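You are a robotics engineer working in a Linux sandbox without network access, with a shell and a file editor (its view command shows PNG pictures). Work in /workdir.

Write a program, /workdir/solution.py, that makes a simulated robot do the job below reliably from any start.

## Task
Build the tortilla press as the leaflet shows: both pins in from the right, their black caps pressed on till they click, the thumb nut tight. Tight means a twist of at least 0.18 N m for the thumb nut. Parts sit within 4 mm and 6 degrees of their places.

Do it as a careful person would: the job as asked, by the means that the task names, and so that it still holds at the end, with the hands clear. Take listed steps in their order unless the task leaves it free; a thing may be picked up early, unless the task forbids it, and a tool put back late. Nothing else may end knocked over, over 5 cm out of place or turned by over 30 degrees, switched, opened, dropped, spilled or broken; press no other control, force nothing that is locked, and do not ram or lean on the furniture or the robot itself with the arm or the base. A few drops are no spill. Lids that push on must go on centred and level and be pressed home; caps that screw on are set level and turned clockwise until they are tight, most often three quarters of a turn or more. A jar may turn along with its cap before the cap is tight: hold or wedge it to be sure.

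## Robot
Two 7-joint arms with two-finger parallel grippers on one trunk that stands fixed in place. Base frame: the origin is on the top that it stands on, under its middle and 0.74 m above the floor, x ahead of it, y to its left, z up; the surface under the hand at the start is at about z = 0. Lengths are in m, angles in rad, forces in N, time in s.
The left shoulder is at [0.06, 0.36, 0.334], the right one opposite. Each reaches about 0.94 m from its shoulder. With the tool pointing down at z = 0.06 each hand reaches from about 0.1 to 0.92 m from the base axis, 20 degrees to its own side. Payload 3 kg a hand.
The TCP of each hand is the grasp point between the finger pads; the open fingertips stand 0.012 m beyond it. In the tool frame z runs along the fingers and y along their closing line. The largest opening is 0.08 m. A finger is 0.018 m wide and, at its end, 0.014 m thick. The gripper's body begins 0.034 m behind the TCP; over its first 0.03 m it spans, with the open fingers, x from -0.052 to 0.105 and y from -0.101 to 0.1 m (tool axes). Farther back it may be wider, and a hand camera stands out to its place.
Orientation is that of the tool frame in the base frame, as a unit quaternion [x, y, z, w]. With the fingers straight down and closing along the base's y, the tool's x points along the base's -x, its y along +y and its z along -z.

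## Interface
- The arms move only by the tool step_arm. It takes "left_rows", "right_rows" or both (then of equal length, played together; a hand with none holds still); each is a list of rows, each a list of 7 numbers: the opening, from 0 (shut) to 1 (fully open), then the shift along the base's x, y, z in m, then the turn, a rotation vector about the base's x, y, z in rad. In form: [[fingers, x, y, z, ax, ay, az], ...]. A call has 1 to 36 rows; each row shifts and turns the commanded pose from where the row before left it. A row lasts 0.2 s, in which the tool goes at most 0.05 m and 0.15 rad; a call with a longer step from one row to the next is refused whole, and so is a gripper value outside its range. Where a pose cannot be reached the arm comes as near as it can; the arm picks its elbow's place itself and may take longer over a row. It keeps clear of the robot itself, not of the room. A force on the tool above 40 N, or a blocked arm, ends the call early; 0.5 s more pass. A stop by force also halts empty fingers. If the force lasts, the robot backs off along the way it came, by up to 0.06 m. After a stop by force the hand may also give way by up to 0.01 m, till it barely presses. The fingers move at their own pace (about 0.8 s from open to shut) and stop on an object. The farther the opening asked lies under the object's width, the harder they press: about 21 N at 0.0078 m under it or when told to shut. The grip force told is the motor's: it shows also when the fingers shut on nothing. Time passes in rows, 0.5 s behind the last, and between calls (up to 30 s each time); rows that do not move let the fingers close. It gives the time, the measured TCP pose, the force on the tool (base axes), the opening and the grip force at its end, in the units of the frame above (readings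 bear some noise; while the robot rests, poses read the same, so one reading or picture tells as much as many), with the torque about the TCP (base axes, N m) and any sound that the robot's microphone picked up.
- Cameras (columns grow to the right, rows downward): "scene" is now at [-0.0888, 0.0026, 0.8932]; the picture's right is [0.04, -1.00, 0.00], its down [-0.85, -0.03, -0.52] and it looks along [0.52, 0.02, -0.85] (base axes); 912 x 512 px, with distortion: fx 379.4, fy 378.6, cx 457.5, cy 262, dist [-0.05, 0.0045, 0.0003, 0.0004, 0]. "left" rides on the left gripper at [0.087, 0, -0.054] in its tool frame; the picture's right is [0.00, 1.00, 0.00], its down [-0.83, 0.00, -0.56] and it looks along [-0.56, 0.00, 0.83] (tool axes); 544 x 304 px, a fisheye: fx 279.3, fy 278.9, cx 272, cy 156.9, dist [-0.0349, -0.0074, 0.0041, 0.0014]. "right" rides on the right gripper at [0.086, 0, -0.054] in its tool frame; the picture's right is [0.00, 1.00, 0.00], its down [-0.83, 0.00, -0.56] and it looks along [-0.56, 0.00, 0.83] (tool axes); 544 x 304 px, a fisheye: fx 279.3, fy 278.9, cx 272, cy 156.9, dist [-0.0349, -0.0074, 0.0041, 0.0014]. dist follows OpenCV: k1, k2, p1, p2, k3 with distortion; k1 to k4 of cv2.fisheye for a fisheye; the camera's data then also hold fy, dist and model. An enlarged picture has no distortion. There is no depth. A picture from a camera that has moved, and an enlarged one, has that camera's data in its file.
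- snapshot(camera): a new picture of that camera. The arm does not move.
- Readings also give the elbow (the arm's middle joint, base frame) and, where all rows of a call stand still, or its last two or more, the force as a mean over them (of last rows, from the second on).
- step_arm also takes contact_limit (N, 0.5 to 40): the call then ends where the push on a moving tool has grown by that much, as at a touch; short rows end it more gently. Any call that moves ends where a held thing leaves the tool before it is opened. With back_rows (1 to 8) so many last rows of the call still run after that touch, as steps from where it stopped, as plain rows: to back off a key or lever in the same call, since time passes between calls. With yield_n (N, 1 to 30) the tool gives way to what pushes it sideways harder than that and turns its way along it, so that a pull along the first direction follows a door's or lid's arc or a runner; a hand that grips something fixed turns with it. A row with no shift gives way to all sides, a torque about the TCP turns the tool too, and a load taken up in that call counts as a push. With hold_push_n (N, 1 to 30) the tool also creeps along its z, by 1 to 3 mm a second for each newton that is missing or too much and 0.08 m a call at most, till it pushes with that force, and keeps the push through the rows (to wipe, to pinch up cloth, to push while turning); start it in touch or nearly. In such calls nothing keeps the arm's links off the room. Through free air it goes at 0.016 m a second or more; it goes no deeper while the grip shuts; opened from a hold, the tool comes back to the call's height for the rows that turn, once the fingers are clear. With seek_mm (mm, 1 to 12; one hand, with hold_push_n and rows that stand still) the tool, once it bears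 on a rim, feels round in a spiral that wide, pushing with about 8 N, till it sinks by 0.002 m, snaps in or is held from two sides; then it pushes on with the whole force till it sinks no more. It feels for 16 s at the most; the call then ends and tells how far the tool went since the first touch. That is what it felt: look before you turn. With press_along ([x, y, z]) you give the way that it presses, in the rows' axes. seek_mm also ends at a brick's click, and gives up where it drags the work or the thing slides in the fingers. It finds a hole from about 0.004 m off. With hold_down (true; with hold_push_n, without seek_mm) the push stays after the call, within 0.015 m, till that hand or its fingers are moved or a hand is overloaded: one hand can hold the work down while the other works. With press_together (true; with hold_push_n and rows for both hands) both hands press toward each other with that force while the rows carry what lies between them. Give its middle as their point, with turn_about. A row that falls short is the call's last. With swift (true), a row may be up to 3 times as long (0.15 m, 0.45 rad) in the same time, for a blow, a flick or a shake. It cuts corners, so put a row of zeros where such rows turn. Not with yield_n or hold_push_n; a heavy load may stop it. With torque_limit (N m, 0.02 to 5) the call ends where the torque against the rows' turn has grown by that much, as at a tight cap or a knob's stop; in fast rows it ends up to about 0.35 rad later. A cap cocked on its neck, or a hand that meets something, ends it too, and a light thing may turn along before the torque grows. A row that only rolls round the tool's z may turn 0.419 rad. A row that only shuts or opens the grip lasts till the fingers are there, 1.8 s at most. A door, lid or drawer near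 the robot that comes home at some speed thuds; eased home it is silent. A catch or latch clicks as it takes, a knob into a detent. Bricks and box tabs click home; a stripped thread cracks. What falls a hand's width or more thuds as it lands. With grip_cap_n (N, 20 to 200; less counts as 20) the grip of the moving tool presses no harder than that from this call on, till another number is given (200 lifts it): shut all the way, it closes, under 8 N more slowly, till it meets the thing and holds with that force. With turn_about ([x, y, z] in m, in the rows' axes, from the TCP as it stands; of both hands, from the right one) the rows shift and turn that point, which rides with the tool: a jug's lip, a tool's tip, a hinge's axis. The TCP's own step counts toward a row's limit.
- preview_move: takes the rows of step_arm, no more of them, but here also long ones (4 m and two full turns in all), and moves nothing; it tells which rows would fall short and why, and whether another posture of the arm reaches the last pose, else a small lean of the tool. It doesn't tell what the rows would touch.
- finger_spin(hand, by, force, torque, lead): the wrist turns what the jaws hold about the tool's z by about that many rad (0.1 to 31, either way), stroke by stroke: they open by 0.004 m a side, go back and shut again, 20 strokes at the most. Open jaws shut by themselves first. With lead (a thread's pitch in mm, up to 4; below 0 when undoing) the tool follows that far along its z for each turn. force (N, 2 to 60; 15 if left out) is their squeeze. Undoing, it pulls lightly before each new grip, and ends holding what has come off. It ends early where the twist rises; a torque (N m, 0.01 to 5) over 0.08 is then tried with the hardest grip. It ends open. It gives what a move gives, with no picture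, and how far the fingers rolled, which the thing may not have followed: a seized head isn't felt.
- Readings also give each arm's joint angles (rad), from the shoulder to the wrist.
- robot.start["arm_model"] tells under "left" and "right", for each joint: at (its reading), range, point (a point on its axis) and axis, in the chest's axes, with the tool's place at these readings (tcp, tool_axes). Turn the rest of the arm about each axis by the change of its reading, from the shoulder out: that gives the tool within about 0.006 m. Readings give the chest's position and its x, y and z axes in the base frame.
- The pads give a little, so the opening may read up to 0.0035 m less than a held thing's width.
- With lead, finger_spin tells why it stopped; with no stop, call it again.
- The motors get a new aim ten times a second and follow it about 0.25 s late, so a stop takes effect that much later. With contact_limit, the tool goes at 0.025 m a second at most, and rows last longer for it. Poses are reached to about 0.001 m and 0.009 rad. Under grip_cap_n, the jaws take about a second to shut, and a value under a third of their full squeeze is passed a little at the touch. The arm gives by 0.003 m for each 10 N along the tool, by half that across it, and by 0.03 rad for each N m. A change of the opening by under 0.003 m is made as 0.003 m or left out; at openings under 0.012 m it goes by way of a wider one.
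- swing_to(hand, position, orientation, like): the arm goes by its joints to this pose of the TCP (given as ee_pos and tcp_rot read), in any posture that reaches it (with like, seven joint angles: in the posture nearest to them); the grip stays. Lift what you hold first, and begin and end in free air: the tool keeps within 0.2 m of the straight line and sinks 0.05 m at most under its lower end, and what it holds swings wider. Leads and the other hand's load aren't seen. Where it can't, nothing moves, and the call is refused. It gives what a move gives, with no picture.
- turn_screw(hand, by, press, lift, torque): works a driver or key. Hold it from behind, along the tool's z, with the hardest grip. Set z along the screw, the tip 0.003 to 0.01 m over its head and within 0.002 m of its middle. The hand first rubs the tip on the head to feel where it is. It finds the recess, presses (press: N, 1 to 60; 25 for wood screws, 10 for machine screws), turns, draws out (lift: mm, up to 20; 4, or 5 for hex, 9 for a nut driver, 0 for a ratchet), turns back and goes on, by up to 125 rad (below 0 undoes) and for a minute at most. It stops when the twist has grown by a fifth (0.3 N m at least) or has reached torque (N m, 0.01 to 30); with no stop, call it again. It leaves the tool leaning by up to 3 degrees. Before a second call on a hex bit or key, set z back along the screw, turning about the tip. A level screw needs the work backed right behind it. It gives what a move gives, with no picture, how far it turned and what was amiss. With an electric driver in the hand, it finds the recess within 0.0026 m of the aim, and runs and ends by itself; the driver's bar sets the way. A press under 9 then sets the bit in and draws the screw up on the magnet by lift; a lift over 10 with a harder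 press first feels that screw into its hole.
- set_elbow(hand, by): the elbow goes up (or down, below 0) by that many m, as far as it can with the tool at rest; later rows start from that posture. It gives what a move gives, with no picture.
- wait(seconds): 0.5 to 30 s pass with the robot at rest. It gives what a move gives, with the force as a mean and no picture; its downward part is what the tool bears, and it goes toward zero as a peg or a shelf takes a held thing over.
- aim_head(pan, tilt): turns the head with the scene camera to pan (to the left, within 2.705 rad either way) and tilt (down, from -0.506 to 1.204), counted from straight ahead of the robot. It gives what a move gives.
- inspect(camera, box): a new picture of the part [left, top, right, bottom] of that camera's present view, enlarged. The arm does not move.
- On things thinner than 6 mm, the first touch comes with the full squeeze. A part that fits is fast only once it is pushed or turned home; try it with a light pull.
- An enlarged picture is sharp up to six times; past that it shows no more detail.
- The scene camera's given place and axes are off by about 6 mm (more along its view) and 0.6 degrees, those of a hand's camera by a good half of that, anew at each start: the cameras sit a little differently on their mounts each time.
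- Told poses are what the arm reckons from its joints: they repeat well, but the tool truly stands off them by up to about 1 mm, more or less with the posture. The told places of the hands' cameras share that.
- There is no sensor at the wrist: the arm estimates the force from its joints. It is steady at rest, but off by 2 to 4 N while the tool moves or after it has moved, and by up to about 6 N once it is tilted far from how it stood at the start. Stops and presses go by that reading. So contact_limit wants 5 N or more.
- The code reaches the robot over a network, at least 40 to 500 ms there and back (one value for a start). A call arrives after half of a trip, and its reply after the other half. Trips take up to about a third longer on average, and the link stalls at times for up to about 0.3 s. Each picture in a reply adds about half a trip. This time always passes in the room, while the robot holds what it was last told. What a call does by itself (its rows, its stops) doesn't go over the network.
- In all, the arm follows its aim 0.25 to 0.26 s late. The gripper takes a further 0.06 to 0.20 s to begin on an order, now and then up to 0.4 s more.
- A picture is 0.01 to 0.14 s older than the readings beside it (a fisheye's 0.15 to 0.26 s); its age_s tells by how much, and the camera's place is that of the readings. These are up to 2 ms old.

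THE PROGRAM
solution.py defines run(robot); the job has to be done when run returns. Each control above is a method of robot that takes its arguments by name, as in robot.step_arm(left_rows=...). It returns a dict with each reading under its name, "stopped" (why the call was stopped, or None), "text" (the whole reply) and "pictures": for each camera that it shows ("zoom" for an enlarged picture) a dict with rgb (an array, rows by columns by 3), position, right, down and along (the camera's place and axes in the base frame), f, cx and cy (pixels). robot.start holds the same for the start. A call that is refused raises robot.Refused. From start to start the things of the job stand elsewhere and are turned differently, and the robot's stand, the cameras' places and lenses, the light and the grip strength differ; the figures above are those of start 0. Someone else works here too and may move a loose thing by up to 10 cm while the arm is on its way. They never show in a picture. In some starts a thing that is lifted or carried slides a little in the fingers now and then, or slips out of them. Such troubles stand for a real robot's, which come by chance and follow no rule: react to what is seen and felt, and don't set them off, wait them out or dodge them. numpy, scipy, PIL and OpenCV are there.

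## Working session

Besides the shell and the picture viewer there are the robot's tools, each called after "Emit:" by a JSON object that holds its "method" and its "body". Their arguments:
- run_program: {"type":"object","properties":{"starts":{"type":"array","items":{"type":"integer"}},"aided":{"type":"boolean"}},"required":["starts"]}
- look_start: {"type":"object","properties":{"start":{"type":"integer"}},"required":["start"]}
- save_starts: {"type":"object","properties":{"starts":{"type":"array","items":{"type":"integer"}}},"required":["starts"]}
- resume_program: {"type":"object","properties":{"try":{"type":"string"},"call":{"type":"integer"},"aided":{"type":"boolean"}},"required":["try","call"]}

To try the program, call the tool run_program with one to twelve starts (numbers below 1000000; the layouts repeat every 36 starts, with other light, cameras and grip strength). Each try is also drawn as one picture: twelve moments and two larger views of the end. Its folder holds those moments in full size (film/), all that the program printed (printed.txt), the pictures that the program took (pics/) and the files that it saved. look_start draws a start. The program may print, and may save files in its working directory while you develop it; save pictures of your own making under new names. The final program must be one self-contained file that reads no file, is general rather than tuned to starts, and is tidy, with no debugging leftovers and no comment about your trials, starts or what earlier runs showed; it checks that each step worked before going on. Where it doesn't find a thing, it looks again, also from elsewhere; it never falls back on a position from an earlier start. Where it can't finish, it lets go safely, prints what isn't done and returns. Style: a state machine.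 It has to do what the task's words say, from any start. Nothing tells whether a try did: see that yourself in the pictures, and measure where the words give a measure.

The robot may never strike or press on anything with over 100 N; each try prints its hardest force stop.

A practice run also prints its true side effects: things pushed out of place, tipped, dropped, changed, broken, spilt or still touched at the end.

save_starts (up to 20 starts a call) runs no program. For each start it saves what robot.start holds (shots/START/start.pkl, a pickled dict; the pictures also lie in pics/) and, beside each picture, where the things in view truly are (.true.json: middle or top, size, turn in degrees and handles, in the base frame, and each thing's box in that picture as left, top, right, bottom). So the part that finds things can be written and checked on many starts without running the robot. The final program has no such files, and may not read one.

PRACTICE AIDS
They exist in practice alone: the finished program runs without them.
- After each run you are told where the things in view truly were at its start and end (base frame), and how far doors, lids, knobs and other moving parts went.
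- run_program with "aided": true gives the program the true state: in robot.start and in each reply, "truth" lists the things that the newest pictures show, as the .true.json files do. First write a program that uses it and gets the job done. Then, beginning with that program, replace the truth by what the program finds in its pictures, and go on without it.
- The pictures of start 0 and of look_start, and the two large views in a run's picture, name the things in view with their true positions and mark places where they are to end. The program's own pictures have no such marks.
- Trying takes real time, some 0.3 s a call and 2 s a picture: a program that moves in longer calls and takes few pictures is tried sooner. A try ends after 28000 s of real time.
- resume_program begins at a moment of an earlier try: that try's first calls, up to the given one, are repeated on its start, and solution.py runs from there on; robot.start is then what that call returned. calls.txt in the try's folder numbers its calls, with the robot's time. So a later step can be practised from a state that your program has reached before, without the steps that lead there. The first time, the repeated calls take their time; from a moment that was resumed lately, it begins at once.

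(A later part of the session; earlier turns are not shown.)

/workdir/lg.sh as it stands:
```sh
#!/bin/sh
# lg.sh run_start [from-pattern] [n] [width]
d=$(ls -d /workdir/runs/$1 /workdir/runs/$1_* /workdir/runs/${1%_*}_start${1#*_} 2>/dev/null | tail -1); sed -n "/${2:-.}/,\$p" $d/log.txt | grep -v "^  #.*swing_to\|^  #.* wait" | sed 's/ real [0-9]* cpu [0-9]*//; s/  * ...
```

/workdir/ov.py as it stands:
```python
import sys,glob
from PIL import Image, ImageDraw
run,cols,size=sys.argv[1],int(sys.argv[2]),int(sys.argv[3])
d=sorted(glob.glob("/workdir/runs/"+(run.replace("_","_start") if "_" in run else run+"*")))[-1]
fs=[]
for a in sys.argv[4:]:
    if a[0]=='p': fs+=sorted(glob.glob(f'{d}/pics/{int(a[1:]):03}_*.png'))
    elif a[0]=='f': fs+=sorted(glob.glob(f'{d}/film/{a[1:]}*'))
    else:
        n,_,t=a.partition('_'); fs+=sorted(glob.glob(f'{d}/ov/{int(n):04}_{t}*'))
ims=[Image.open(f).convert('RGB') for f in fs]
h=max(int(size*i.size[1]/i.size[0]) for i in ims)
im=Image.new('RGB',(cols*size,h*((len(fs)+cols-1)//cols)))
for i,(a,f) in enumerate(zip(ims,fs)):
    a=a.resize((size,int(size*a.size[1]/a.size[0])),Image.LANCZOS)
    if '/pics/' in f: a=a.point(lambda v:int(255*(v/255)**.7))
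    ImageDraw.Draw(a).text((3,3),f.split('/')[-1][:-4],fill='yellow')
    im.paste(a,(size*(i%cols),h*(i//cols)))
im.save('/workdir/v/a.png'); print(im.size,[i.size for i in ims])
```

```bash
cd /workdir; ./lg.sh 046_78 "INJECT" 130 180 | grep -v "register"
```

```text
INJECT drop long pin [604.9 247.1 84.4]
 #313 t560 l 1r [0. 0. 0.] -> [605.3 262.4 87.2] F[-0.9 1.1 -1.1] w19.1 
 #314 t561 l 1r [0. 0. 0.] -> [605.3 262.4 87.1] F[-0.9 1.1 -1.2] w0.0 G19 
PRINT Trouble: injected long pin
== #314 recover [long pin]
== #314 search [long pin]
 resight long pin True 0.57 d [1.3 0.5 0.2] [0. 0. 0.7] at [606.5 247.5 14.9] [-0.01 1. -0. ]
 find 2s MISSING ['long pin'] leads long pin 0.55 [607 247 13] long pin 0.50 [606 259 16] long pin 0.49 [606 236 22]
 find 12s MISSING ['long pin'] leads long pin 0.51 [606 245 15] long pin 0.50 [606 259 15] long pin 0.50 [607 236 11]
 find 6s MISSING ['long pin'] leads long pin 0.56 [603 264 15] long pin 0.54 [606 248 15] long pin 0.50 [606 237 14]
 find 2s MISSING ['long pin'] leads long pin 0.61 [604 247 14] long pin 0.51 [607 259 14] long pin 0.49 [603 263 15]
 find 11s MISSING ['long pin'] leads long pin 0.58 [607 248 13] long pin 0.51 [605 260 11] long pin 0.50 [607 244 12]
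== #337 choose [long pin]
 plan long pin [606.5 247.6 12.8] 1s left 1.7 g 0.4 (0, 1, 90, 0) pick 0.1/1 place 1.1/0 
== #337 approach [long pin]
 #338 t607 l 1r [0. 0. 0.] -> [668. 291.6 206.2] F[-1.7 -0.7 -1.4] w23.9 
 resight long pin True 0.51 d [-0.4 0.1 2.2] [-1.2 -0. 0.1] at [606.1 247.6 15. ] [-0.02 1. 0. ]
 #342 t613 l 5r [-0.4 1.5 -28.1] -> [605.7 262.7 54.1] F[-0.3 1.3 -2. ] w23.9 
 resight long pin True 0.51 d [-0. -0.1 0. ] [0. 0. 0.] at [606.1 247.5 15. ] [-0.02 1. 0. ]
== #343 grasp [long pin]
 #344 t616 l 4r [-0.1 -0.1 -30. ] {'contact_limit': 8} -> [605.8 262.7 24.3] F[-0.2 2.1 1. ] w23.9 
 #345 t618 l 1r [0. 0. 0.] -> [605.8 262.7 24.3] F[-0.3 2. 1.1] w6.9 G25 
 #346 t619 l 5r [0. 0. 44.] -> [605.4 262.6 68.1] F[0.9 0.1 -1.9] w6.9 G25 
== #346 carry [long pin]
 load True 0.83 d [0. 0.1 -0.1] [-0. 0.3 0.2]
INJECT drop long pin [585.8 206.4 80.2]
 #349 t624 l 1r [0. 0. 0.] -> [586.8 221.7 89.2] F[0.5 1.8 -0.5] w18.9 
 #350 t625 l 1r [0. 0. 0.] -> [586.8 221.7 89.1] F[0.6 1.8 -0.5] w0.0 G19 
PRINT Trouble: injected long pin
== #350 recover [long pin]
== #350 verify [long pin]
 confirm left short post 0.84 0.50/0.40/0.1 0.87/0.67/0.6 off [0.2 0.6 0.5] [-0. -0.1 -0.2]
 confirm long pin 0.21 0.63/0.47/0.0 0.12/0.00/0.5 off [0.3 -0. 0.5] [0. 0. 0.]
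 confirm left short post 0.88 0.84/0.58/0.5 0.92/0.69/0.5 off [-0.1 0.6 0.7] [0. -0. 0.1]
 confirm long pin 0.14 0.10/0.00/0.2 0.13/0.00/0.5 off [-0.1 0. 0.7] [0. 0. 0.]
 confirm left short post 0.89 0.89/0.65/0.6 0.00/0.00/0.0 off [0. 0.8 0.1] [0.2 -0.1 0.4]
 confirm long pin 0.15 0.12/0.00/0.2 0.07/0.00/0.2 off [-0.1 0. 0.1] [-0. -0. 0.]
PRINT The long pin is not seen in its place
== #360 search [long pin]
 resight long pin True 0.60 d [-0. 0.3 -1.1] [0.7 -0. 1.5] at [585.8 206.8 13.3] [-0.02 1. 0.02]
 find 4s MISSING ['long pin'] leads long pin 0.56 [583 206 16] long pin 0.54 [586 219 13] long pin 0.34 [621 289 23]
 find 11s MISSING ['long pin'] leads long pin 0.56 [584 207 11] long pin 0.51 [585 203 8] long pin 0.48 [584 224 12]
== #366 choose [long pin]
 plan long pin [584.4 206.9 11.1] 8s left 4.7 g 0.9 (0, 1, 90, -1) pick 0.7/3 place 1.0/0 [430. -225. 14.6]
== #366 approach [long pin]
 #367 t664 l 1r [0. 0. 0.] -> [643.1 265.8 221. ] F[-1.2 0.3 -0.8] w23.9 
 resight long pin True 0.71 d [-0.8 -0.3 -2.1] [-2.7 -0. -0.4] at [583.6 206.6 9. ] [-0. 1. -0.]
 #371 t670 l 6r [-0.9 2.9 -31.6] -> [583.7 197.4 48.5] F[-1.3 0.7 -1.1] w23.9 
 resight long pin True 0.75 d [-0.1 0.1 -0. ] [0. 0. -0.] at [583.5 206.6 9. ] [-0. 1. -0.]
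== #372 grasp [long pin]
 #373 t673 l 5r [0. 0.1 -30. ] {'contact_limit': 8} -> [583.8 197.5 18.7] F[0.4 0. 1.6] w24.2 
 #374 t674 l 1r [0. 0. 0.] -> [583.8 197.5 18.6] F[-0.4 -0.5 0.5] w7.1 G25 
 #375 t676 l 5r [0. 0. 44.] -> [583.8 197.4 62.3] F[-0.4 2.6 -3.2] w7.1 G25 
== #375 carry [long pin]
 load True 0.75 d [0.1 0.3 -0.5] [-0. -0.6 0.2]
== #379 lay_down [long pin]
 load True 0.82 d [0. -0.1 -0. ] [-0. 0. 0.1]
 #381 t690 l 1r [0. -0.1 0. ] -> [420.4 -223.2 67.4] F[-0.3 1.4 -1.2] w7.1 G25 
 #382 t693 l 4r [0. 0. -44.5] {'contact_limit': 8} -> [420.2 -223.3 23. ] F[-1.1 1.6 0.5] w7.1 G25 
 #383 t694 l 1r [0. 0. 0.] -> [420.2 -223.3 23. ] F[-1. 1.6 1.3] w24.2 
 #384 t696 l 7r [-0.7 8.4 59.4] -> [419.8 -215.3 82.2] F[0.3 1.8 -2.6] w24.2 
== #384 choose [long pin]
 plan long pin [429.5 -224.8 14.1] 2s right 2.0 g 0.3 (0, 1, 270, 0) pick 0.5/0 place 1.3/0 
== #384 approach [long pin]
 #387 t703 r 1r [0. 0. 0.] -> [419.9 -359.8 420.1] F[0.7 -0.8 0.5] w23.7 
 resight long pin False 0.82 d [0. 0. 0.] [0. 0. 0.] at [429.5 -224.8 14.1] [1. -0. -0.]
PRINT Trouble: the long pin is not where it was
== #390 recover [long pin]
== #390 search [long pin]
 resight long pin False 0.82 d [0. 0. 0.] [0. 0. 0.] at [429.5 -224.8 14.1] [1. -0. -0.]
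 find 3s MISSING ['long pin'] leads long pin 0.54 [440 -220 15] long pin 0.50 [429 -220 15] long pin 0.49 [395 -221 14]
 find 11s MISSING ['long pin'] leads long pin 0.56 [417 -221 15] long pin 0.54 [440 -220 15] long pin 0.46 [425 -220 13]
== #396 choose [long pin]
 plan long pin [417.3 -220.6 15.2] 1s right 2.3 g 0.2 (0, 1, 270, 0) pick 0.7/1 place 1.4/0 
== #396 approach [long pin]
 #397 t725 r 1r [0. 0. 0.] -> [505.9 -256.3 221.2] F[0.4 -0.3 0.4] w23.7 
 resight long pin True 0.53 d [0.4 0.3 -0.3] [-0. 1.3 -0.1] at [417.7 -220.4 14.9] [-1. -0.02 -0. ]
 #401 t730 r 5r [2. 0.3 -29.9] -> [402.7 -220.8 52. ] F[0.5 -1.5 -0.3] w23.7 
 resight long pin True 0.60 d [7.1 0.2 0. ] [0. -0. 0.] at [424.9 -220.2 14.9] [-1. -0.02 -0. ]
 #403 t732 r 4r [-2. -0.3 29.9] -> [400.6 -220.7 81.3] F[0. 0.8 -0.3] w23.7 
== #403 choose [long pin]
 plan long pin [424.9 -220.2 14.9] 2s right 2.1 g 0.2 (0, 1, 270, 0) pick 0.4/0 place 1.5/0 
== #403 approach [long pin]
 #404 t734 r 1r [0. 0. 0.] -> [400.7 -220.6 81.3] F[-0.1 0.8 -0.2] w23.7 
 resight long pin True 0.55 d [0.1 -0.3 -0. ] [-0. 0. 0.] at [424.9 -220.4 14.9] [-1. -0.03 0. ]
 #408 t738 r 6r [0.1 -0.3 -30. ] -> [409.6 -221.4 51.7] F[0.2 -1.5 -0.9] w23.7 
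 resight long pin True 0.58 d [1.7 0.2 0. ] [0. -0. 0.1] at [426.7 -220.2 15. ] [-1. -0.03 -0. ]
== #409 grasp [long pin]
 #410 t741 r 5r [1.7 0.2 0. ] -> [411.6 -220.8 51.9] F[-0.9 -1.6 1.3] w23.7 
 #411 t743 r 4r [0. 0. -30.] {'contact_limit': 8} -> [411.7 -220.5 21.2] F[-0.6 0.9 0.4] w23.7 
 #412 t744 r 1r [0. 0. 0.] -> [411.7 -220.5 21.3] F[-0.4 0.8 0.7] w6.9 G26 
 #413 t746 r 5r [0. 0. 44.] -> [411.3 -220.9 65.4] F[-0.5 -0.2 0.4] w6.9 G25 
== #413 carry [long pin]
 load True 0.83 d [0. -0.3 -0. ] [-0. 0.2 0.1]
== #417 line_up [long pin]
 load True 0.76 d [0. -0. 0.] [-0. 0.4 -0.1]
 confirm left short post 0.56 0.00/0.00/0.0 0.98/0.07/0.1 off [0.6 0.3 0.1] [-0.1 -0. -0.4]
 #420 t764 r 6r [0.1 0.3 -40. ] -> [584. 216.1 48.8] F[1.2 -1.5 -1.9] w6.9 G25 
 load True 0.62 d [0. -0.4 12.2] [-0. -1.9 0.1]
 confirm left short post 0.00 0.00/0.00/0.0 0.00/0.00/0.0 off [0. 0. 0.] [0. 0. 0.]
 #423 t775 r 5r [0.1 -0.2 11.8] -> [585.2 215.9 60.1] F[-1.8 -0.8 -0.9] w6.9 G25 
 load True 0.64 d [0. 0.2 0.1] [0. 0. -0.2]
 confirm left short post 0.00 0.00/0.00/0.0 0.00/0.00/0.0 off [0. 0. 0.] [0. 0. 0.]
 #426 t785 r 5r [0.6 0.1 0. ] -> [585.6 216.1 60.3] F[-2. -1. 0.3] w6.9 G25 
== #426 insert [long pin]
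 #427 t786 r 20r [-0.1 -88.7 0. ] {'contact_limit': 8} -> [584.3 211.8 60.5] F[0.1 0.1 1.6] w6.9 G25 STOP
  3 (right hand): touch
 #428 t788 r 5r [0. 4. 0.] -> [585.1 215.6 60.5] F[0.6 0.1 -0.5] w6.9 G25 
 #429 t790 r 20r [-0.1 -88.5 0. ] {'contact_limit': 8} -> [584.8 208.6 61.4] F[-0.7 -1.2 -0.7] w6.9 G25 STOP
  4 (right hand): touch
PRINT Trouble: the long pin does not go in
== #429 recover [long pin]
 #430 t790 r 1r [0. 7.3 0. ] -> [585. 215.5 60.4] F[-2. -1. -1.6] w6.9 G25 
 #431 t792 r 4r [-0.8 -0.2 28.2] -> [584.3 215.8 88.6] F[-0.7 -1.2 0. ] w6.9 G25 
== #431 carry [long pin]
 load True 0.78 d [-0.5 -0.2 -2.3] [0. -4.5 -0.3]
== #432 lower [long pin]
 #433 t804 r 2r [0. 0. -59.6] {'contact_limit': 5} -> [584.9 215.6 35.4] F[0.6 -0.6 1.6] w6.9 G25 STOP
  2 (right hand): touch
 #434 t805 r 1r [0. 0. 0.] -> [584.1 215.7 35.3] F[-0.8 -1.8 -0.1] w15.0 
 #435 t807 r 6r [0. 0. 53.2] -> [584.3 215.8 88.7] F[0.1 0.4 2.1] w15.0 
== #435 search [long pin]
 resight long pin False 0.78 d [0. 0. 0.] [0. 0. 0.] at [583.3 201.1 19.1] [0.01 1. 0.1 ]
 find 1s MISSING ['long pin'] leads long pin 0.51 [589 202 20] long pin 0.41 [585 227 9] long pin 0.33 [621 288 23]
```

```bash
cd /workdir; cat src/85_sight.py; python3 ov.py 046_78 3 520 418 421 424
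```

```text
# ---------------------------------------------------------------- close looks

def around(points, margin):
    return np.concatenate([points + margin * side * axis for side in (-1, 1) for axis in (X, Y, Z)])


def promise(thing, views, screen):
    """A quick and rough rating of a thing's pose."""
    found, expected = np.sum([edges_found(thing, view, screen, 2 * MM) for view in views], 0)
    return found / (expected + 5)


def confirm(thing, views, screen, reaches):
    """Fit a thing within what is believed of it; gives how well the views then bear it out."""
    fit([Match(view, thing) for view in views], [thing], screen, np.array(reaches) * MM)
    edges, colour, _ = support(thing, views, screen)
    thing.score = edges * min(1, 0.5 + colour)
    return thing.score


def right_way_round(cap, view):
    """How plainly the view shows a cap's mouth and groove where its pose has them; below 0 if at the other end."""
    eye = unit(apply(inverse(cap.pose), view.eye))

    def brightness(radii, angles, heights):
        points = np.stack(np.broadcast_arrays(radii * np.cos(angles), radii * np.sin(angles), heights), -1)
        return np.log(view.colours(view.project(apply(cap.pose, points * MM)), 1).mean(-1))

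    side = brightness(9, np.arctan2(eye[1], eye[0]) + np.linspace(-1, 1, 15)[:, None], np.linspace(-6, 6, 121))
    dips = np.median(np.minimum(side[:, :-16], side[:, 16:]) - side[:, 8:-8], 0)
    middle, rim = np.median(brightness(np.array([[2], [6]]), np.arange(0, 6, 0.25), 9 * np.sign(eye[2])), 1)
    return np.tanh(5 * (dips[-40:].max() - dips[:40].max() + (0.2 - rim + middle) * eye[2]))


def resight(world, thing, views):
    """Bring a loose thing's pose up to date from close views; tells whether it's still about there."""
    kind, screen = thing.kind, world.solids(thing)
    guesses = [thing.pose] + [thing.pose @ alike for alike in kind.lookalikes if kind.radius < 0.04 or kind is LEVER]
    level = [world.at_rest(Thing(kind, guess), 12 * MM, thing) for guess in guesses]
    guesses += [pose for pose, guess in zip(level, guesses) if kind.misfit(pose, guess)[1] > 3 * DEG]
    fits = []
    for guess, reaches in [(thing.pose, [1.5, 1, 0.7])] + [(guess, [5, 4, 3, 2, 1.5, 1]) for guess in guesses]:
        free = Thing(kind, guess).believe(0.6 * reaches[0] * MM, min(15 * DEG, 1.2 * reaches[0] * MM / kind.radius))
        confirm(free, views, screen, reaches)
        rest = Thing(kind, world.at_rest(free, 3 * MM, thing))
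        if rest.pose is not free.pose:
            rest.believe((3 * MM, 3 * MM, 0.2 * MM), (0.05 * DEG, 0.05 * DEG, 5 * DEG))
            rest.score = confirm(rest, views, screen, reaches[-4:]) + 0.05
        fits += [free, rest]

    def merit(fitted):
        if kind is CAP:
            return fitted.score + 0.2 * right_way_round(fitted, views[-1])
        return fitted.score - 0.2 * (kind is LEVER and kind.misfit(fitted.pose, thing.pose)[1] > 45 * DEG)

    best = max(fits, key=merit)
    if best.score > PLAIN:
        thing.pose, thing.score = kind.matched(best.pose, thing.pose), best.score
    return best.score > PLAIN


def contact(arm):
    """The points of a pad, in the tool's frame, that bear on the load."""
    pad = apply(arm.pose, PAD + Y * (arm.width / 2 - 1.5 * MM))
    return PAD[arm.load.thing.solids.distances(pad).min(0) < 0.5 * MM]


def girth(thing, view):
    """The length of a thing's outline in the view."""
    return cv2.arcLength(cv2.convexHull(np.clip(view.project(thing.corners), 0, view.size).astype(np.float32)), True)


def sight_load(arm, view):
    """Bring up to date how the load sits in the fingers; tells whether the view shows it there.
    It is taken to have stayed put, or else to have pitched and slid down, and only then to have slid otherwise."""
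    (thing, grasp, down), tool = arm.load, arm.pose
    screen, pivot = arm.cell.world.solids(thing), np.r_[contact(arm), [PAD_MIDDLE * Z]].mean(0)
    pitch = max(4 * MM / thing.kind.radius, 2.5 * DEG)
    pitches = np.arange(-int(35 * DEG / pitch), 35 * DEG / pitch) * pitch

    def fitted(guess, way, along, across):
        axes = tool[:3, :3] @ turn_onto(Z, way)
        guess.believe(np.array([across, 0.3, along]) * MM, np.array([0.4, 1.5 * along, 0.6]) * DEG, axes)
        confirm(guess, [view], screen, [3, 2, 1.5, 1, 0.7, 0.5][2 * (along < 1):])
        shrinkage = min(girth(guess, view) / girth(thing, view), 1) ** 0.5
        slid, turned = np.linalg.norm(step_between(guess.pose, thing.pose).reshape(2, 3), axis=1)
        return guess.score * shrinkage - min(15 * slid, 0.06) - 0.17 * turned - 0.02 * (along + across), guess

    def likeliest(shifts):
        slips = [Thing(thing.kind, tool @ frame(pivot, turn(Y * pitch)) @ frame(shift * MM - pivot) @ grasp)
                 for shift in shifts for pitch in pitches]
        slips.sort(key=lambda slip: promise(slip, [view], screen) * girth(slip, view) ** 0.5)
        return [Thing(thing.kind, thing.pose), *slips[-4:]]

    fits = [fitted(Thing(thing.kind, thing.pose), Z, 0.25, 0.25)]
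    if fits[0][1].score < 0.85:
        for way in np.unique(unit(np.array([down, -tool[2, :3]]) * (1, 0, 1)).round(1), axis=0):
            fits += [fitted(guess, unit(way), 2, 0.2) for guess in likeliest(np.arange(-6, 31, 3)[:, None] * way)]
    if max(guess.score for _, guess in fits) < 0.8:
        fits += [fitted(guess, Z, 2, 2) for guess in likeliest(np.mgrid[-9:10:3, 0:1, -6:10:3].reshape(3, -1).T)]
    best = max(fits, key=lambda pair: pair[0])[1]
    if best.score > FAINT:
        thing.pose, thing.score = best.pose, best.score
        arm.hold(thing)
    return best.score > FAINT


def witness(cell):
    """A picture of the whole press by the scene camera."""
    corners = apply(cell.world.base.pose, patch((0, 0), (0.15, 0.13), (0, 0.14)))
    return cell.look(cell.head, np.eye(4), corners, Estimate(shift=0.6 * MM, rotation=LOCKED))


def register(world, views, head, arm=None):
    """Set the press, with all that is built into it, where a hand's views and the scene camera's show it;
    gives how well they do. The load of the arm, if one is given, is fitted along with it."""
    base = world.base
    base.move_to(BASE.resting(Z, base.position * (1, 1, 0), np.arctan2(*base.pose[1::-1, 0])))
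    base.believe(np.array([2, 2, 0.5]) * MM, np.array([0.05, 0.05, 0.6]) * DEG)
    matches = [Match(view, thing) for thing in world.press for view in (*views, head)]
    loads = [arm.load.thing] if arm else []
    for load in loads:
        load.believe(np.array([0.7, 0.2, 0.3]) * MM, np.array([0.2, 0.3, 0.3]) * DEG, arm.pose[:3, :3])
    fit(matches + [Match(view, load) for load in loads for view in (views[-1], head)], [base, head.stance, *loads],
        world.solids(*world.press, *loads), np.array([4, 3, 2, 1.5, 1, 0.7]) * MM)
    for load in loads:
        arm.hold(load)
    shares = np.array([edges_found(thing, view, world.solids(thing), 0.8 * MM) for view, thing in matches])
    return (shares[:, 0].sum() + 6) / (shares[:, 1].sum() + 10)
(1560, 520) [(544, 544), (544, 544), (544, 544)]
```

View /workdir/v/a.png

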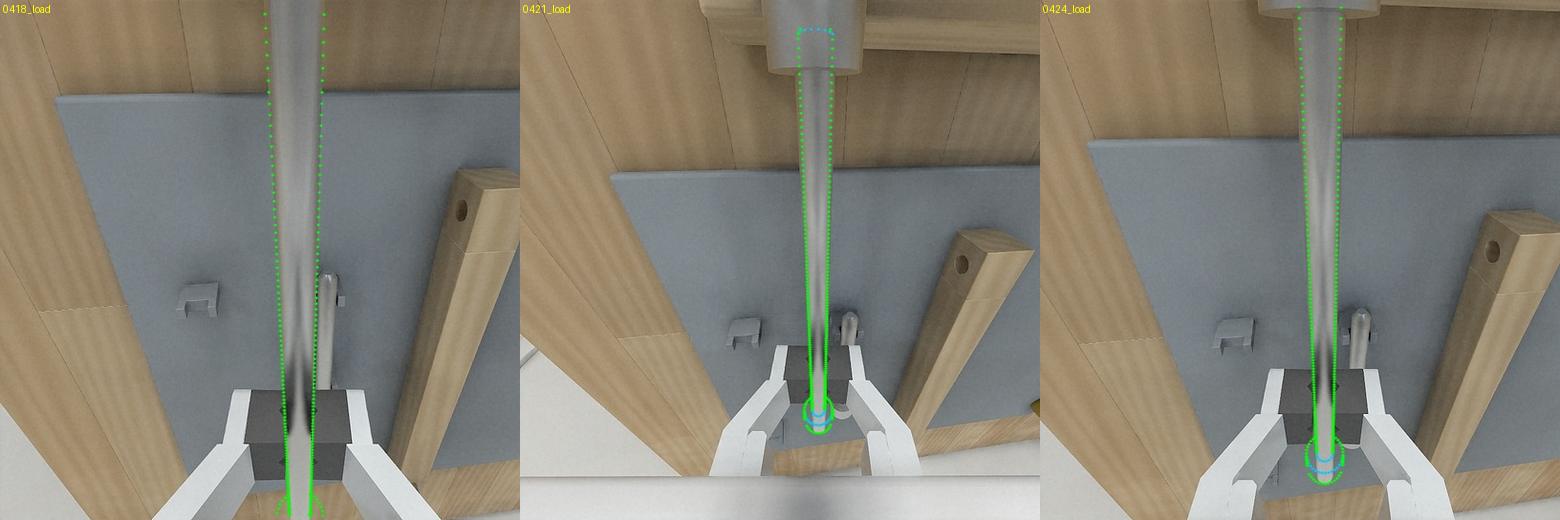

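```bash
cd /workdir; cat src/40_find.py
```

```text
# ---------------------------------------------------------------- finding things

TONE_SPREAD = np.array([0.085, 0.085, 0.45], np.float32)
DIRECTIONS, GUESSES = 8, 25
SURE, LIKELY, PLAIN, FAINT = 0.68, 0.6, 0.5, 0.4
LOCKED = 1e-5
TABLE = (0.12, -0.5), (0.82, 0.54)


def tones(colours):
    """Redness, blueness and brightness of colours, on log scales."""
    logs = np.log(colours)
    return np.stack([logs[..., 0] - logs[..., 1], logs[..., 2] - logs[..., 1], logs.mean(-1)], -1)


def likeness(measured, tone):
    if tone is None:
        return np.ones(measured.shape[:-1])
    tone = np.float32(tone)
    misfit = (measured - tone) / np.maximum(TONE_SPREAD, 0.35 * np.abs(tone))
    return np.exp(-0.5 * np.einsum('...i,...i', misfit, misfit))


def tones_at(view, points):
    return tones(view.colours(view.project(points)[:, None], 2)[:, 0])


def in_sight(view, points, screen):
    """Which of the points the view shows."""
    seen = view.contains(view.project(points))
    seen[seen] = ~Solids.join([screen, view.screen]).hide(points[seen], view.eye)
    return seen


def accounted_for(view, pixels, normals, things):
    """Which of these bits of edge in the view lie on an edge of one of the things."""
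    taken = np.zeros(len(pixels), bool)
    for thing in things:
        traced = trace(view, thing, Solids())
        apart = (pixels[:, None] - view.project(apply(thing.pose, traced.points))) / view.scale(thing.position)
        taken |= ((np.abs((apart * traced.normals).sum(2)) < 1.2 * MM) & (np.linalg.norm(apart, axis=2) < 6 * MM)
                  & (np.abs(normals @ traced.normals.T) > 0.9)).any(1)
    return taken


def edges_found(thing, view, screen, tolerance=0.6 * MM, rivals=None):
    """How many of the thing's edge points the view bears out, and how many it should show.
    If rivals are given, the edges have to be its own, and to be there on all its sides."""
    traced = trace(view, thing, Solids.join([screen, view.screen]))
    if len(traced.points) < 8:
        return 0, 0
    points = apply(thing.pose, traced.points)
    pixels, span = view.project(points), max(tolerance * view.scale(points.mean(0)), 1.2)
    offsets, strengths = find_edges(view, pixels, traced.normals, 2 * span)
    marks, weights = strengths * np.exp(-0.5 * (offsets / span) ** 2), np.where(traced.outer, 1, 0.5)
    if rivals is None:
        return marks @ weights, weights.sum()
    marks[accounted_for(view, pixels + offsets[:, None] * traced.normals, traced.normals, rivals)] *= 0.35
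    facings = traced.normals @ (1, 1j)
    sides = (np.round((np.angle(facings) - np.angle(facings ** 2 @ traced.outer) / 2) * 2 / np.pi) % 4).astype(int)
    found, expected = np.bincount(sides, marks * weights), np.bincount(sides, weights)
    return np.average(np.cbrt(found / (expected + 1e-6)), weights=expected ** 0.5) ** 3 * weights.sum(), weights.sum()


def support(thing, views, screen, tolerance=0.6 * MM, rivals=None):
    """How well the views bear out a thing's pose: the share of its edges that are there, the share of its
    body that has its colour, and from how many standpoints it is wholly seen."""
    edges, colours, shares = [], [], Counter()
    core = apply(thing.pose, thing.shape.core)
    for view in views:
        seen = in_sight(view, core, screen)
        found, expected = edges_found(thing, view, screen, tolerance, rivals)
        if seen.any() and expected:
            edges.append(seen.mean() * found / expected)
            colours.append(seen.mean() * likeness(tones_at(view, core[seen]) - view.white, thing.kind.tone).mean())
            shares[id(view.stance)] += seen.mean()
    total = max(shares.total(), 1e-6)
    return sum(edges) / total, sum(colours) / total, sum(min(share, 1) for share in shares.values())


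class Chart:
    """The views from one standpoint, laid flat on the table like a map."""

    PITCH = 1.25 * MM

    def __init__(self, views, low, high):
        self.eye, self.white, self.screen = views[0].eye, views[0].white, views[0].screen
        self.low, self.size = low, np.ceil((high - low) / self.PITCH).astype(int)
        image = np.full((*self.size[::-1], 3), 60, np.float32)
        shown = np.zeros(self.size[::-1], np.uint8)
        for view in sorted(views, key=lambda v: v.f):
            lens = np.array([[view.f, 0, view.centre[0]], [0, view.f, view.centre[1]], [0, 0, 1]])
            ground = np.array([self.PITCH * X, self.PITCH * Y, np.r_[low, 0] - view.eye]).T
            warp = partial(cv2.warpPerspective, M=lens @ view.pose[:3, :3].T @ ground, dsize=tuple(self.size),
                           flags=cv2.INTER_LINEAR | cv2.WARP_INVERSE_MAP, borderMode=cv2.BORDER_TRANSPARENT)
            warp(cv2.GaussianBlur(view.rgb.astype(np.float32), (5, 5), 1) + BLACK_LEVEL, dst=image)
            warp(np.ones(view.size[::-1], np.uint8), dst=shown)
        self.shown = cv2.erode(shown, np.ones((5, 5)), borderValue=0) > 0
        self.tones = (tones(cv2.blur(image, (3, 3))) - self.white).astype(np.float32)
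        mixed = cv2.transform(np.log(image), TONES.T)
        across, down = (cv2.Sobel(mixed, -1, *order, scale=0.25) for order in ((1, 0), (0, 1)))
        total = np.ones((1, 3), np.float32)
        xx, xy, yy = (cv2.transform(a * b, total) for a, b in ((across, across), (across, down), (down, down)))
        strength = (xx + yy) / (xx + yy + (2 * EDGE_CONTRAST) ** 2) * self.shown * 255
        direction = np.round(np.arctan2(2 * xy, xx - yy) / (2 * np.pi) * DIRECTIONS).astype(np.int8) % DIRECTIONS
        sharp = [(strength * (direction == k)).astype(np.uint8) for k in range(DIRECTIONS)]
        self.edges = [np.maximum(sharp[k], np.maximum(sharp[k - 1], sharp[(k + 1) % DIRECTIONS]) // 4 * 3)
                      for k in range(DIRECTIONS)]

    def cells(self, points):
        """Where points appear on the chart."""
        flat = self.eye[:2] + (points[..., :2] - self.eye[:2]) * self.eye[2] / (self.eye[2] - points[..., 2:])
        return (flat - self.low) / self.PITCH

    def indices(self, points):
        cells = np.clip(np.round(self.cells(points)), 0, self.size - 1).astype(np.int32)
        return cells[..., 0] + cells[..., 1] * self.size[0]

    def outlines(self, things):
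        return [cv2.convexHull(np.round(self.cells(apply(thing.pose, hull))).astype(np.int32))
                for thing in things for hull in thing.shape.hulls]

    def unexplained(self, things):
        """The part of the chart that is shown and isn't taken up by these things."""
        mask = self.shown.astype(np.uint8)
        for outline in self.outlines(things):
            cv2.fillConvexPoly(mask, outline, 0)
        return mask

    def prepare(self, kind, step, known):
        """Lay out what the search for that kind looks up: edges by direction, then its colour.
        The outlines of known things count for less."""
        spread = np.ones((max(int(step / self.PITCH) | 1, 3),) * 2, np.uint8)
        colour = (255 * likeness(self.tones, kind.tone) * self.shown).astype(np.uint8)
        fading = cv2.polylines(np.zeros(colour.shape, np.uint8), self.outlines(known), True, 1, 2)
        self.maps = np.stack([cv2.dilate(e >> fading, spread) for e in self.edges] + [colour])

    def hints(self, kind, places, things):
        """How much each place looks like such a thing, by its colour and by edges near it."""
        width = 2 * int(1.3 * kind.shape.solids.halves[0].min() / self.PITCH) + 5
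        free = self.unexplained([thing for thing in things if thing.kind.holds])
        busy = cv2.dilate(np.max(self.edges, 0) * free, np.ones((width, width), np.uint8))
        indices = self.indices(places)
        return np.minimum(self.maps[-1].take(indices) * 2.0, busy.take(indices)) * free.take(indices) / 255

    def scores(self, kind, places, rotations, thorough):
        """How well such a thing would match in each turn (rows) at each place (columns)."""
        middle, indices = places.mean(0), self.indices(places)[:, None]
        scores = []
        for rotation in rotations:
            pose = frame(middle, rotation)
            if not (thorough and scores):
                eye = apply(inverse(pose), self.eye)
                local, tangents, _ = kind.shape.outline(eye)
                keep = np.arange(0, len(local), max(1, len(local) // (140 if thorough else 36)))
                if thorough:
                    lifted = local[keep] + 0.4 * MM * unit(eye - local[keep])
                    keep = keep[~kind.shape.solids.grown(-0.15 * MM).hide(lifted, eye)]
                local = np.concatenate([local[keep], local[keep] + MM * tangents[keep], kind.shape.core[::2], [0 * Z]])
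            cells = self.cells(apply(pose, local))
            edge, ahead, core = np.split(cells[:-1] - cells[-1], [len(keep), 2 * len(keep)])
            layers = np.round((np.arctan2(*(ahead - edge).T[::-1]) / np.pi + 0.5) * DIRECTIONS) % DIRECTIONS
            layers = np.r_[layers, np.full(len(core), DIRECTIONS)]
            columns, rows = np.round(np.concatenate([edge, core])).T
            offsets = (columns + (rows + layers * self.size[1]) * self.size[0]).astype(np.int32)
            weights = np.repeat(np.float32([0.7 / len(edge), 0.3 / len(core)]) / 255, [len(edge), len(core)])
            scores.append(self.maps.take(indices + offsets, mode='clip') @ weights)
        return np.array(scores)


class Rod:
    """A long thing that lies with one side up, reduced to its depth and breadth at stations along its axis."""

    PITCH = 2.5 * MM

    def __init__(self, kind, up):
        self.kind, self.axes = kind, np.array([kind.axis, np.cross(up, kind.axis), up])
        along, across, above = self.axes @ kind.shape.skin[:, 0].T
        self.stations, spacing = np.linspace(along.min() + 2 * MM, along.max() - 2 * MM, 16, retstep=True)
        slabs = np.abs(along - self.stations[:, None]) < max(spacing / 2, 6 * MM)
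        self.depths, self.breadths = (-above * slabs).max(1), (across * slabs).max(1)

    def lying(self, ground):
        """The height and slope in which it comes to rest on the ground under its stations (columns)."""
        needed, (behind, ahead) = ground + self.depths, np.split(self.stations, 2)
        slopes = (needed[:, None, 8:] - needed[:, :8, None]) / (ahead - behind[:, None])
        heights = (needed[:, :8, None] - slopes * behind[:, None]).reshape(len(ground), -1)
        return heights.max(1), slopes.reshape(len(ground), -1)[np.arange(len(ground)), heights.argmax(1)]

    def marks(self, chart, middles, rotations):
        """For each pose: how strong the edges are on its two sides and how like its colour is,
        summed over the stations that the chart shows; and the number of those."""
        axes = rotations[..., 0]
        sides = unit(cross(axes, middles - chart.eye))
        _, across, above = np.einsum('ni,nij->jn', sides, rotations)[..., None]
        widths = np.linalg.norm([across * self.breadths, above * self.depths], 1 + self.kind.turned, 0)[..., None]
        spine = middles[:, None] + self.stations[:, None] * axes[:, None]
        x, y = (chart.cells(spine[:, -1]) - chart.cells(spine[:, 0])).T
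        layers = np.round((np.arctan2(y, x) / np.pi + 0.5) * DIRECTIONS).astype(int)[:, None] % DIRECTIONS
        cells = [chart.indices(spine + side * widths * sides[:, None]) + layers * chart.shown.size for side in (-1, 1)]
        middle = chart.indices(spine)
        shown = chart.shown.take(middle)
        marks = [chart.maps.take(cells[0]), chart.maps.take(cells[1]), chart.maps[-1].take(middle), 255]
        return np.array([(mark * shown).sum(1) for mark in marks]) / 255

    def scan(self, charts, things, low, high):
        """The best poses, with their scores, in which it could lie on or across the things."""
        corner, pitch = low - self.kind.radius, self.PITCH
        relief = np.zeros(np.ceil((high - corner + self.kind.radius) / pitch).astype(int)[::-1] + 1, np.float32)
        hulls = [apply(thing.pose, hull) for thing in things for hull in thing.shape.hulls]
        for hull in sorted((hull for hull in hulls if hull[:, 2].max() < 0.14), key=lambda hull: hull[:, 2].max()):
            outline = cv2.convexHull(np.round((hull[:, :2] - corner) / pitch).astype(np.int32))
            cv2.fillConvexPoly(relief, outline, hull[:, 2].max())
        relief = cv2.dilate(relief, np.ones((int(1.4 * self.breadths.min() / pitch) | 1,) * 2, np.uint8))
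        reach = np.linalg.norm(high - low) / 2
        grid = np.mgrid[-reach:reach:3 * pitch, -reach:reach:pitch, 0:1].reshape(3, -1).T
        for yaw in np.arange(0, 2 * np.pi, 1.4 * pitch / self.kind.radius):
            along, across, _ = turn(Z * yaw).T
            middles = grid @ turn(Z * yaw).T + np.r_[(low + high) / 2, 0]
            middles = middles[((low <= middles[:, :2]) & (middles[:, :2] <= high)).all(1)]
            cells = np.round((middles[:, None, :2] + self.stations[:, None] * along[:2] - corner) / pitch).astype(int)
            middles[:, 2], slopes = self.lying(relief[cells[..., 1], cells[..., 0]])
            axes = unit(along + slopes[:, None] * Z)
            rotations = np.stack([axes, np.broadcast_to(across, axes.shape), cross(axes, across)], -1)
            left, right, colour, count = sum(self.marks(chart, middles, rotations) for chart in charts)
            scores = (0.8 * np.sqrt(left * right) + 0.2 * colour) / (count + 6) * (np.abs(slopes) < 1)
            for best in np.argsort(-scores)[:3]:
                yield scores[best], frame(middles[best], rotations[best] @ self.axes)


def likeliest_first(guesses):
    return sorted(guesses, key=lambda guess: -guess[0])


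class Search:
    """Looks for things in a set of views, within a part of the table: for those that rest flat, or else `leaning`.
    `tips` are poses that are tried in any case."""

    def __init__(self, world, views, low=TABLE[0], high=TABLE[1], doubt=LOCKED, leaning=False, tips=()):
        self.world, self.views, self.low, self.high = world, views, np.array(low), np.array(high)
        self.doubt, self.leaning, self.tips = doubt, leaning, tips

    @cached_property
    def charts(self):
        standpoints = {}
        for view in self.views:
            standpoints.setdefault(id(view.stance), []).append(view)
        return [Chart(group, self.low - 0.17, self.high + 0.17) for group in standpoints.values()]

    def places(self, kind, up):
        """Where the middle of such a thing could be, resting on the table or on what is known."""
        xs, ys = (np.arange(a, b, kind.step) for a, b in zip(self.low, self.high))
        grid = np.stack([*np.meshgrid(xs, ys), np.zeros((len(ys), len(xs)))], -1)
        heights = np.zeros(grid.shape[:2], int)
        for thing in self.world.things:
            if kind.holds:
                for pose, half in zip(thing.solids.poses, thing.solids.halves):
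                    inside = (np.abs((grid - pose[:3, 3]) @ pose[:3, :2]) < half[:2]).all(-1)
                    if pose[2, 2] > 0.99:
                        heights[inside] = np.maximum(heights[inside], round((pose[2, 3] + half[2]) / (2 * MM)))
        width = 2 * int(0.7 * kind.radius / kind.step) + 1
        places = []
        if self.doubt > MM:
            return np.concatenate([grid.reshape(-1, 3) + Z * self.doubt * k for k in (-1.5, 0, 1.5)])
        for level in np.unique(heights[heights < 30]):
            near = cv2.dilate((heights == level).astype(np.uint8), np.ones((width, width), np.uint8)) > 0
            lift = kind.resting(up, Z * 2 * MM * level, 0)[:3, 3]
            places.append(grid[(near | self.leaning) & (heights * 2 * MM <= lift[2] + MM)] + lift)
        return np.concatenate(places)

    def guesses(self, kind):
        """Rough poses for such a thing, the likeliest first."""
        across = self.leaning and kind in RODS
        known = self.world.things if across or kind is DOWEL else []
        for chart in self.charts:
            chart.prepare(kind, Rod.PITCH if across else kind.step, known)
        if across:
            found = [guess for up in kind.rests
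                     for guess in Rod(kind, up).scan(self.charts, self.world.things, self.low, self.high)]
        else:
            rough = [(score - 0.004 * rank, pose) for up in (kind.leans if self.leaning else kind.rests)
                     for rank, (score, pose) in enumerate(likeliest_first(self.scan(kind, up)))]
            for chart in self.charts:
                chart.prepare(kind, kind.step / 3, known)
            found = [self.sharpen(kind, pose) for _, pose in likeliest_first(rough)[:GUESSES]]
        distinct = []
        for _, pose in likeliest_first(found)[:8 * GUESSES]:
            if all(np.abs(step_between(pose, other) / np.repeat([kind.step, 0.3], 3)).max() > 1 for other in distinct):
                distinct.append(pose)
        return distinct

    def seen_from(self, kind, places):
        """For each chart (rows), whether it shows each place."""
        seen = np.array([chart.shown.take(chart.indices(places)) for chart in self.charts])
        if kind.holds:
            screen = self.world.screen()
            seen &= [~Solids.join([screen, chart.screen]).hide(places, chart.eye) for chart in self.charts]
        return seen

    def scores(self, kind, places, rotations, seen, thorough=False):
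        scores = np.zeros((len(rotations), len(places)), np.float32)
        for chart, shown in zip(self.charts, seen):
            if shown.any():
                scores[:, shown] += chart.scores(kind, places[shown], rotations, thorough)
        return scores / (seen.sum(0) + 0.3)

    def scan(self, kind, up):
        """The best poses, with their scores, among all places and all turns about the upright."""
        flat = kind.corners - np.outer(kind.corners @ up, up)
        count = int(np.ceil(2 * np.pi * np.linalg.norm(flat, axis=1).max() / (1.5 * kind.step)))
        yaws = np.arange(1 if kind.turned and up[2] else count) * 2 * np.pi / count
        if any(abs(up @ twin[:3, :3] @ up - 1) < 1e-6 for twin in kind.twins[1:]):
            yaws = yaws[yaws < np.pi]
        rotations = [kind.resting(up, 0 * Z, yaw)[:3, :3] for yaw in yaws]
        places = self.places(kind, up)
        hints = np.array([chart.hints(kind, places, self.world.things) if kind.holds else np.ones(len(places))
                          for chart in self.charts])
        places, hints = places[hints.max(0) > 0.5], hints[:, hints.max(0) > 0.5]
        tile = np.clip(0.8 * kind.step / np.ptp(kind.corners @ up), 0.05, 0.3) if kind.holds else 0.3
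        tiles = np.round(places / (tile, tile, 0.02)) @ (1, 100, 10000)
        for label in np.unique(tiles):
            group = places[tiles == label]
            seen = self.seen_from(kind, group)
            keep = (hints[:, tiles == label] * seen).sum(0) > 0.5 * np.maximum(seen.sum(0), 1)
            scores = self.scores(kind, group[keep], rotations, seen[:, keep])
            for _ in range(3):
                if scores.max(initial=0) > 0.2:
                    turned, i = np.unravel_index(scores.argmax(), scores.shape)
                    yield scores[turned, i], frame(group[keep][i], rotations[turned])
                    scores[:, np.linalg.norm(group[keep, :2] - group[keep][i, :2], axis=1) < 3 * kind.step] = 0

    def sharpen(self, kind, pose):
        """The best pose close to a rough one, with its score."""
        offsets = np.arange(-4, 5) * kind.step / 3
        lowest = apply(pose, kind.corners)[:, 2].min()
        lifts = [k * 6 * MM for k in (0, -1, -2, 1) if k == 0 or kind.holds and lowest + k * 6 * MM > -MM]
        places = pose[:3, 3] + np.stack(np.meshgrid(offsets, offsets, lifts), -1).reshape(-1, 3)
        yaws = [0] if kind.turned and abs(pose[2, 2]) > 0.9 else offsets[[4, 1, 2, 3, 5, 6, 7]] * 1.3 / kind.radius
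        rotations = [turn(Z * yaw) @ pose[:3, :3] for yaw in yaws]
        seen = self.seen_from(kind, pose[None, :3, 3]).repeat(len(places), 1)
        scores = self.scores(kind, places, rotations, seen, True)
        turned, i = np.unravel_index(scores.argmax(), scores.shape)
        return scores[turned, i], frame(places[i], rotations[turned])

    def settle(self, kind, pose, reach=None, limber=1):
        """Fit such a thing from that pose on; gives it with its score."""
        screen = self.world.solids()
        thing = Thing(kind, pose)
        views = choose_views(self.views, thing, screen)
        matches, reach = [Match(view, thing) for view in views], reach or 0.5 * kind.step + 2 * MM
        thing.believe((0.02, 0.02, self.doubt), (self.doubt, self.doubt, 10 * DEG))
        fit(matches, [thing], screen, reach * np.array([1, 0.7]))
        if kind.holds:
            thing.believe(3 * MM, limber * 12 * DEG * min(1, 25 * MM / kind.radius))
        fit(matches, [thing], screen, reach * np.array([0.6, 0.4, 0.28, 0.2]))
        return self.rated(thing)

    def rated(self, thing):
        world, kind = self.world, thing.kind
        screen = world.screen() if kind.holds else world.solids()
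        rivals = [other for other in world.things if other.solids.distances(thing.position[None]).min() < 0.06]
        edges, colour, worth = support(thing, choose_views(self.views, thing, screen), screen,
                                       max(MM, 0.009 * kind.radius), rivals if kind is DOWEL else None)
        thing.score = edges * min(1, 0.5 + colour) * min(1, 0.6 + 0.25 * worth)
        if kind.holds:
            core = apply(thing.pose, thing.shape.core)
            clash = (world.solids().distances(core).min(0) < -MM) | (core[:, 2] < -MM)
            seated = any(np.linalg.norm(seat[:3, 3] - thing.position) < 4 * MM for seat in world.seats(kind))
            thing.score += 0.22 * seated - world.distrust(thing)
            thing.score *= clash.mean() <= (0.55 if seated else 0)
        return thing

    def polished(self, thing):
        """The best fit among the thing, its look-alikes and some leaning poses."""
        kind, best = thing.kind, thing
        others = [thing.pose @ alike for alike in kind.lookalikes]
        if kind.holds and thing.score < SURE:
            others += [nudged(thing.pose, np.r_[0, 0, MM, 22 * DEG * axis]) for axis in (X, Y, -X, -Y)]
        for pose in others:
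            other = self.settle(kind, pose, limber=2)
            best = other if other.score > best.score else best
        again = self.settle(kind, best.pose, 2 * MM, limber=2)
        return again if again.score > best.score - 0.03 else best

    def candidates(self, kind):
        """Fitted poses for such a thing: in the seats that are made for it, and wherever else it seems to be."""
        seats = [*self.world.seats(kind), *self.tips]
        found = [self.settle(kind, seat, 2 * MM) for seat in seats]
        if sum(thing.score > SURE for thing in found) < self.wanted.count(kind):
            for pose in self.guesses(kind):
                found.append(self.settle(kind, pose))
                sure = [thing.position for thing in found if thing.score > SURE]
                apart = sum(all(np.linalg.norm(p - q) > 10 * MM for q in sure[:i]) for i, p in enumerate(sure))
                if len(found) >= len(seats) + (3 if apart >= self.wanted.count(kind) else 14 if kind.holds else 4):
                    break
        return found

    def find(self, kinds, least=SURE):
        """Look for these things and add to the world those that score that much; gives the kinds that weren't
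        found. The candidates that are left over stay in `leads`."""
        self.wanted, self.leads = list(kinds), []
        for kind in dict.fromkeys(kinds):
            self.leads = self.accept(self.leads + self.candidates(kind), SURE)
        return self.admit(least)

    def admit(self, least):
        """Take in the leads that score that much; gives the kinds that are still missing."""
        self.leads = self.accept(self.leads, least)
        return self.wanted

    def accept(self, pool, least):
        """Take the best candidates into the world, as far as they score that much; gives the others."""
        while pool := sorted((c for c in pool if c.kind in self.wanted and c.score > 0.2), key=lambda c: c.score):
            best = pool[-1]
            if best.score < least - 0.2:
                break
            if not best.fitted:
                pool[-1] = self.polished(best)
                pool[-1].fitted = True
            elif best.score < least:
                break
            else:
                self.world.things.append(best)
                self.wanted.remove(best.kind)
                reach = best.kind.radius + 0.03
                pool = [self.rated(c) if np.linalg.norm(c.position - best.position) < reach + c.kind.radius else c
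                        for c in pool[:-1]]
        return pool


def choose_views(views, thing, screen):
    """From each standpoint the view that shows the most of the thing; for a large one, all that show it."""
    core = apply(thing.pose, thing.shape.core)
    best = {}
    for view in views:
        share = view.contains(view.project(core), 6).mean()
        key = id(view.stance) if thing.kind.radius < 0.07 else id(view)
        if share > 0.2 and (share, view.f) > best.get(key, (0, 0))[:2]:
            best[key] = share, view.f, view
    return [view for _, _, view in best.values() if in_sight(view, core, screen).mean() > 0.2]


def sight_base(views, low, high):
    """Where the press base seems to be to a camera whose seat isn't known yet; None if it isn't seen."""
    search = Search(World(), views, low, high, doubt=8 * MM)
    fits = [search.settle(BASE, shifted(pose, share * (views[0].eye - pose[:3, 3])))
            for pose in search.guesses(BASE)[:4] for share in (-0.01, 0, 0.01)]
    best = max(fits, key=lambda thing: thing.score, default=None)
    return search.polished(best) if best and best.score > PLAIN else None


def calibrate(views, fixtures, reaches, sightings=()):
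    """Adjust the cameras' seats and the places of flat fixtures until all views agree.

    `sightings` tell for some views where they showed the first fixture; the fit starts from there."""
    for thing in fixtures:
        thing.pose = thing.kind.resting(Z, thing.position * (1, 1, 0), np.arctan2(*thing.pose[1::-1, 0]))
        thing.believe((0.02, 0.02, 0.1 * MM), (0.02 * DEG, 0.02 * DEG, 2 * DEG))
    for view, seen in sightings:
        change = fixtures[0].pose @ inverse(seen)
        view.stance.pose = frame(view.stance.position + apply(change, view.eye) - view.eye,
                                 change[:3, :3] @ view.stance.pose[:3, :3])
    matches = [Match(view, thing) for thing in fixtures for view in choose_views(views, thing, Solids())]
    free = {id(e): e for view, thing in matches for e in (thing, view.mount, view.stance)}
    fit(matches, list(free.values()), Solids(), np.array(reaches) * MM)


def take_white(views, base):
    """Note the tone in which each camera shows the top of the press base."""
    points = apply(base.pose, np.mgrid[-80:81:20, -60:61:20, 33:34].reshape(3, -1).T * MM)
    for white in {id(view.white): view.white for view in views}.values():
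        samples = [tones_at(view, points[seen]) for view in views if view.white is white
                   for seen in [in_sight(view, points, Solids())] if seen.any()]
        if samples:
            white[:] = np.median(np.concatenate(samples), 0)
```

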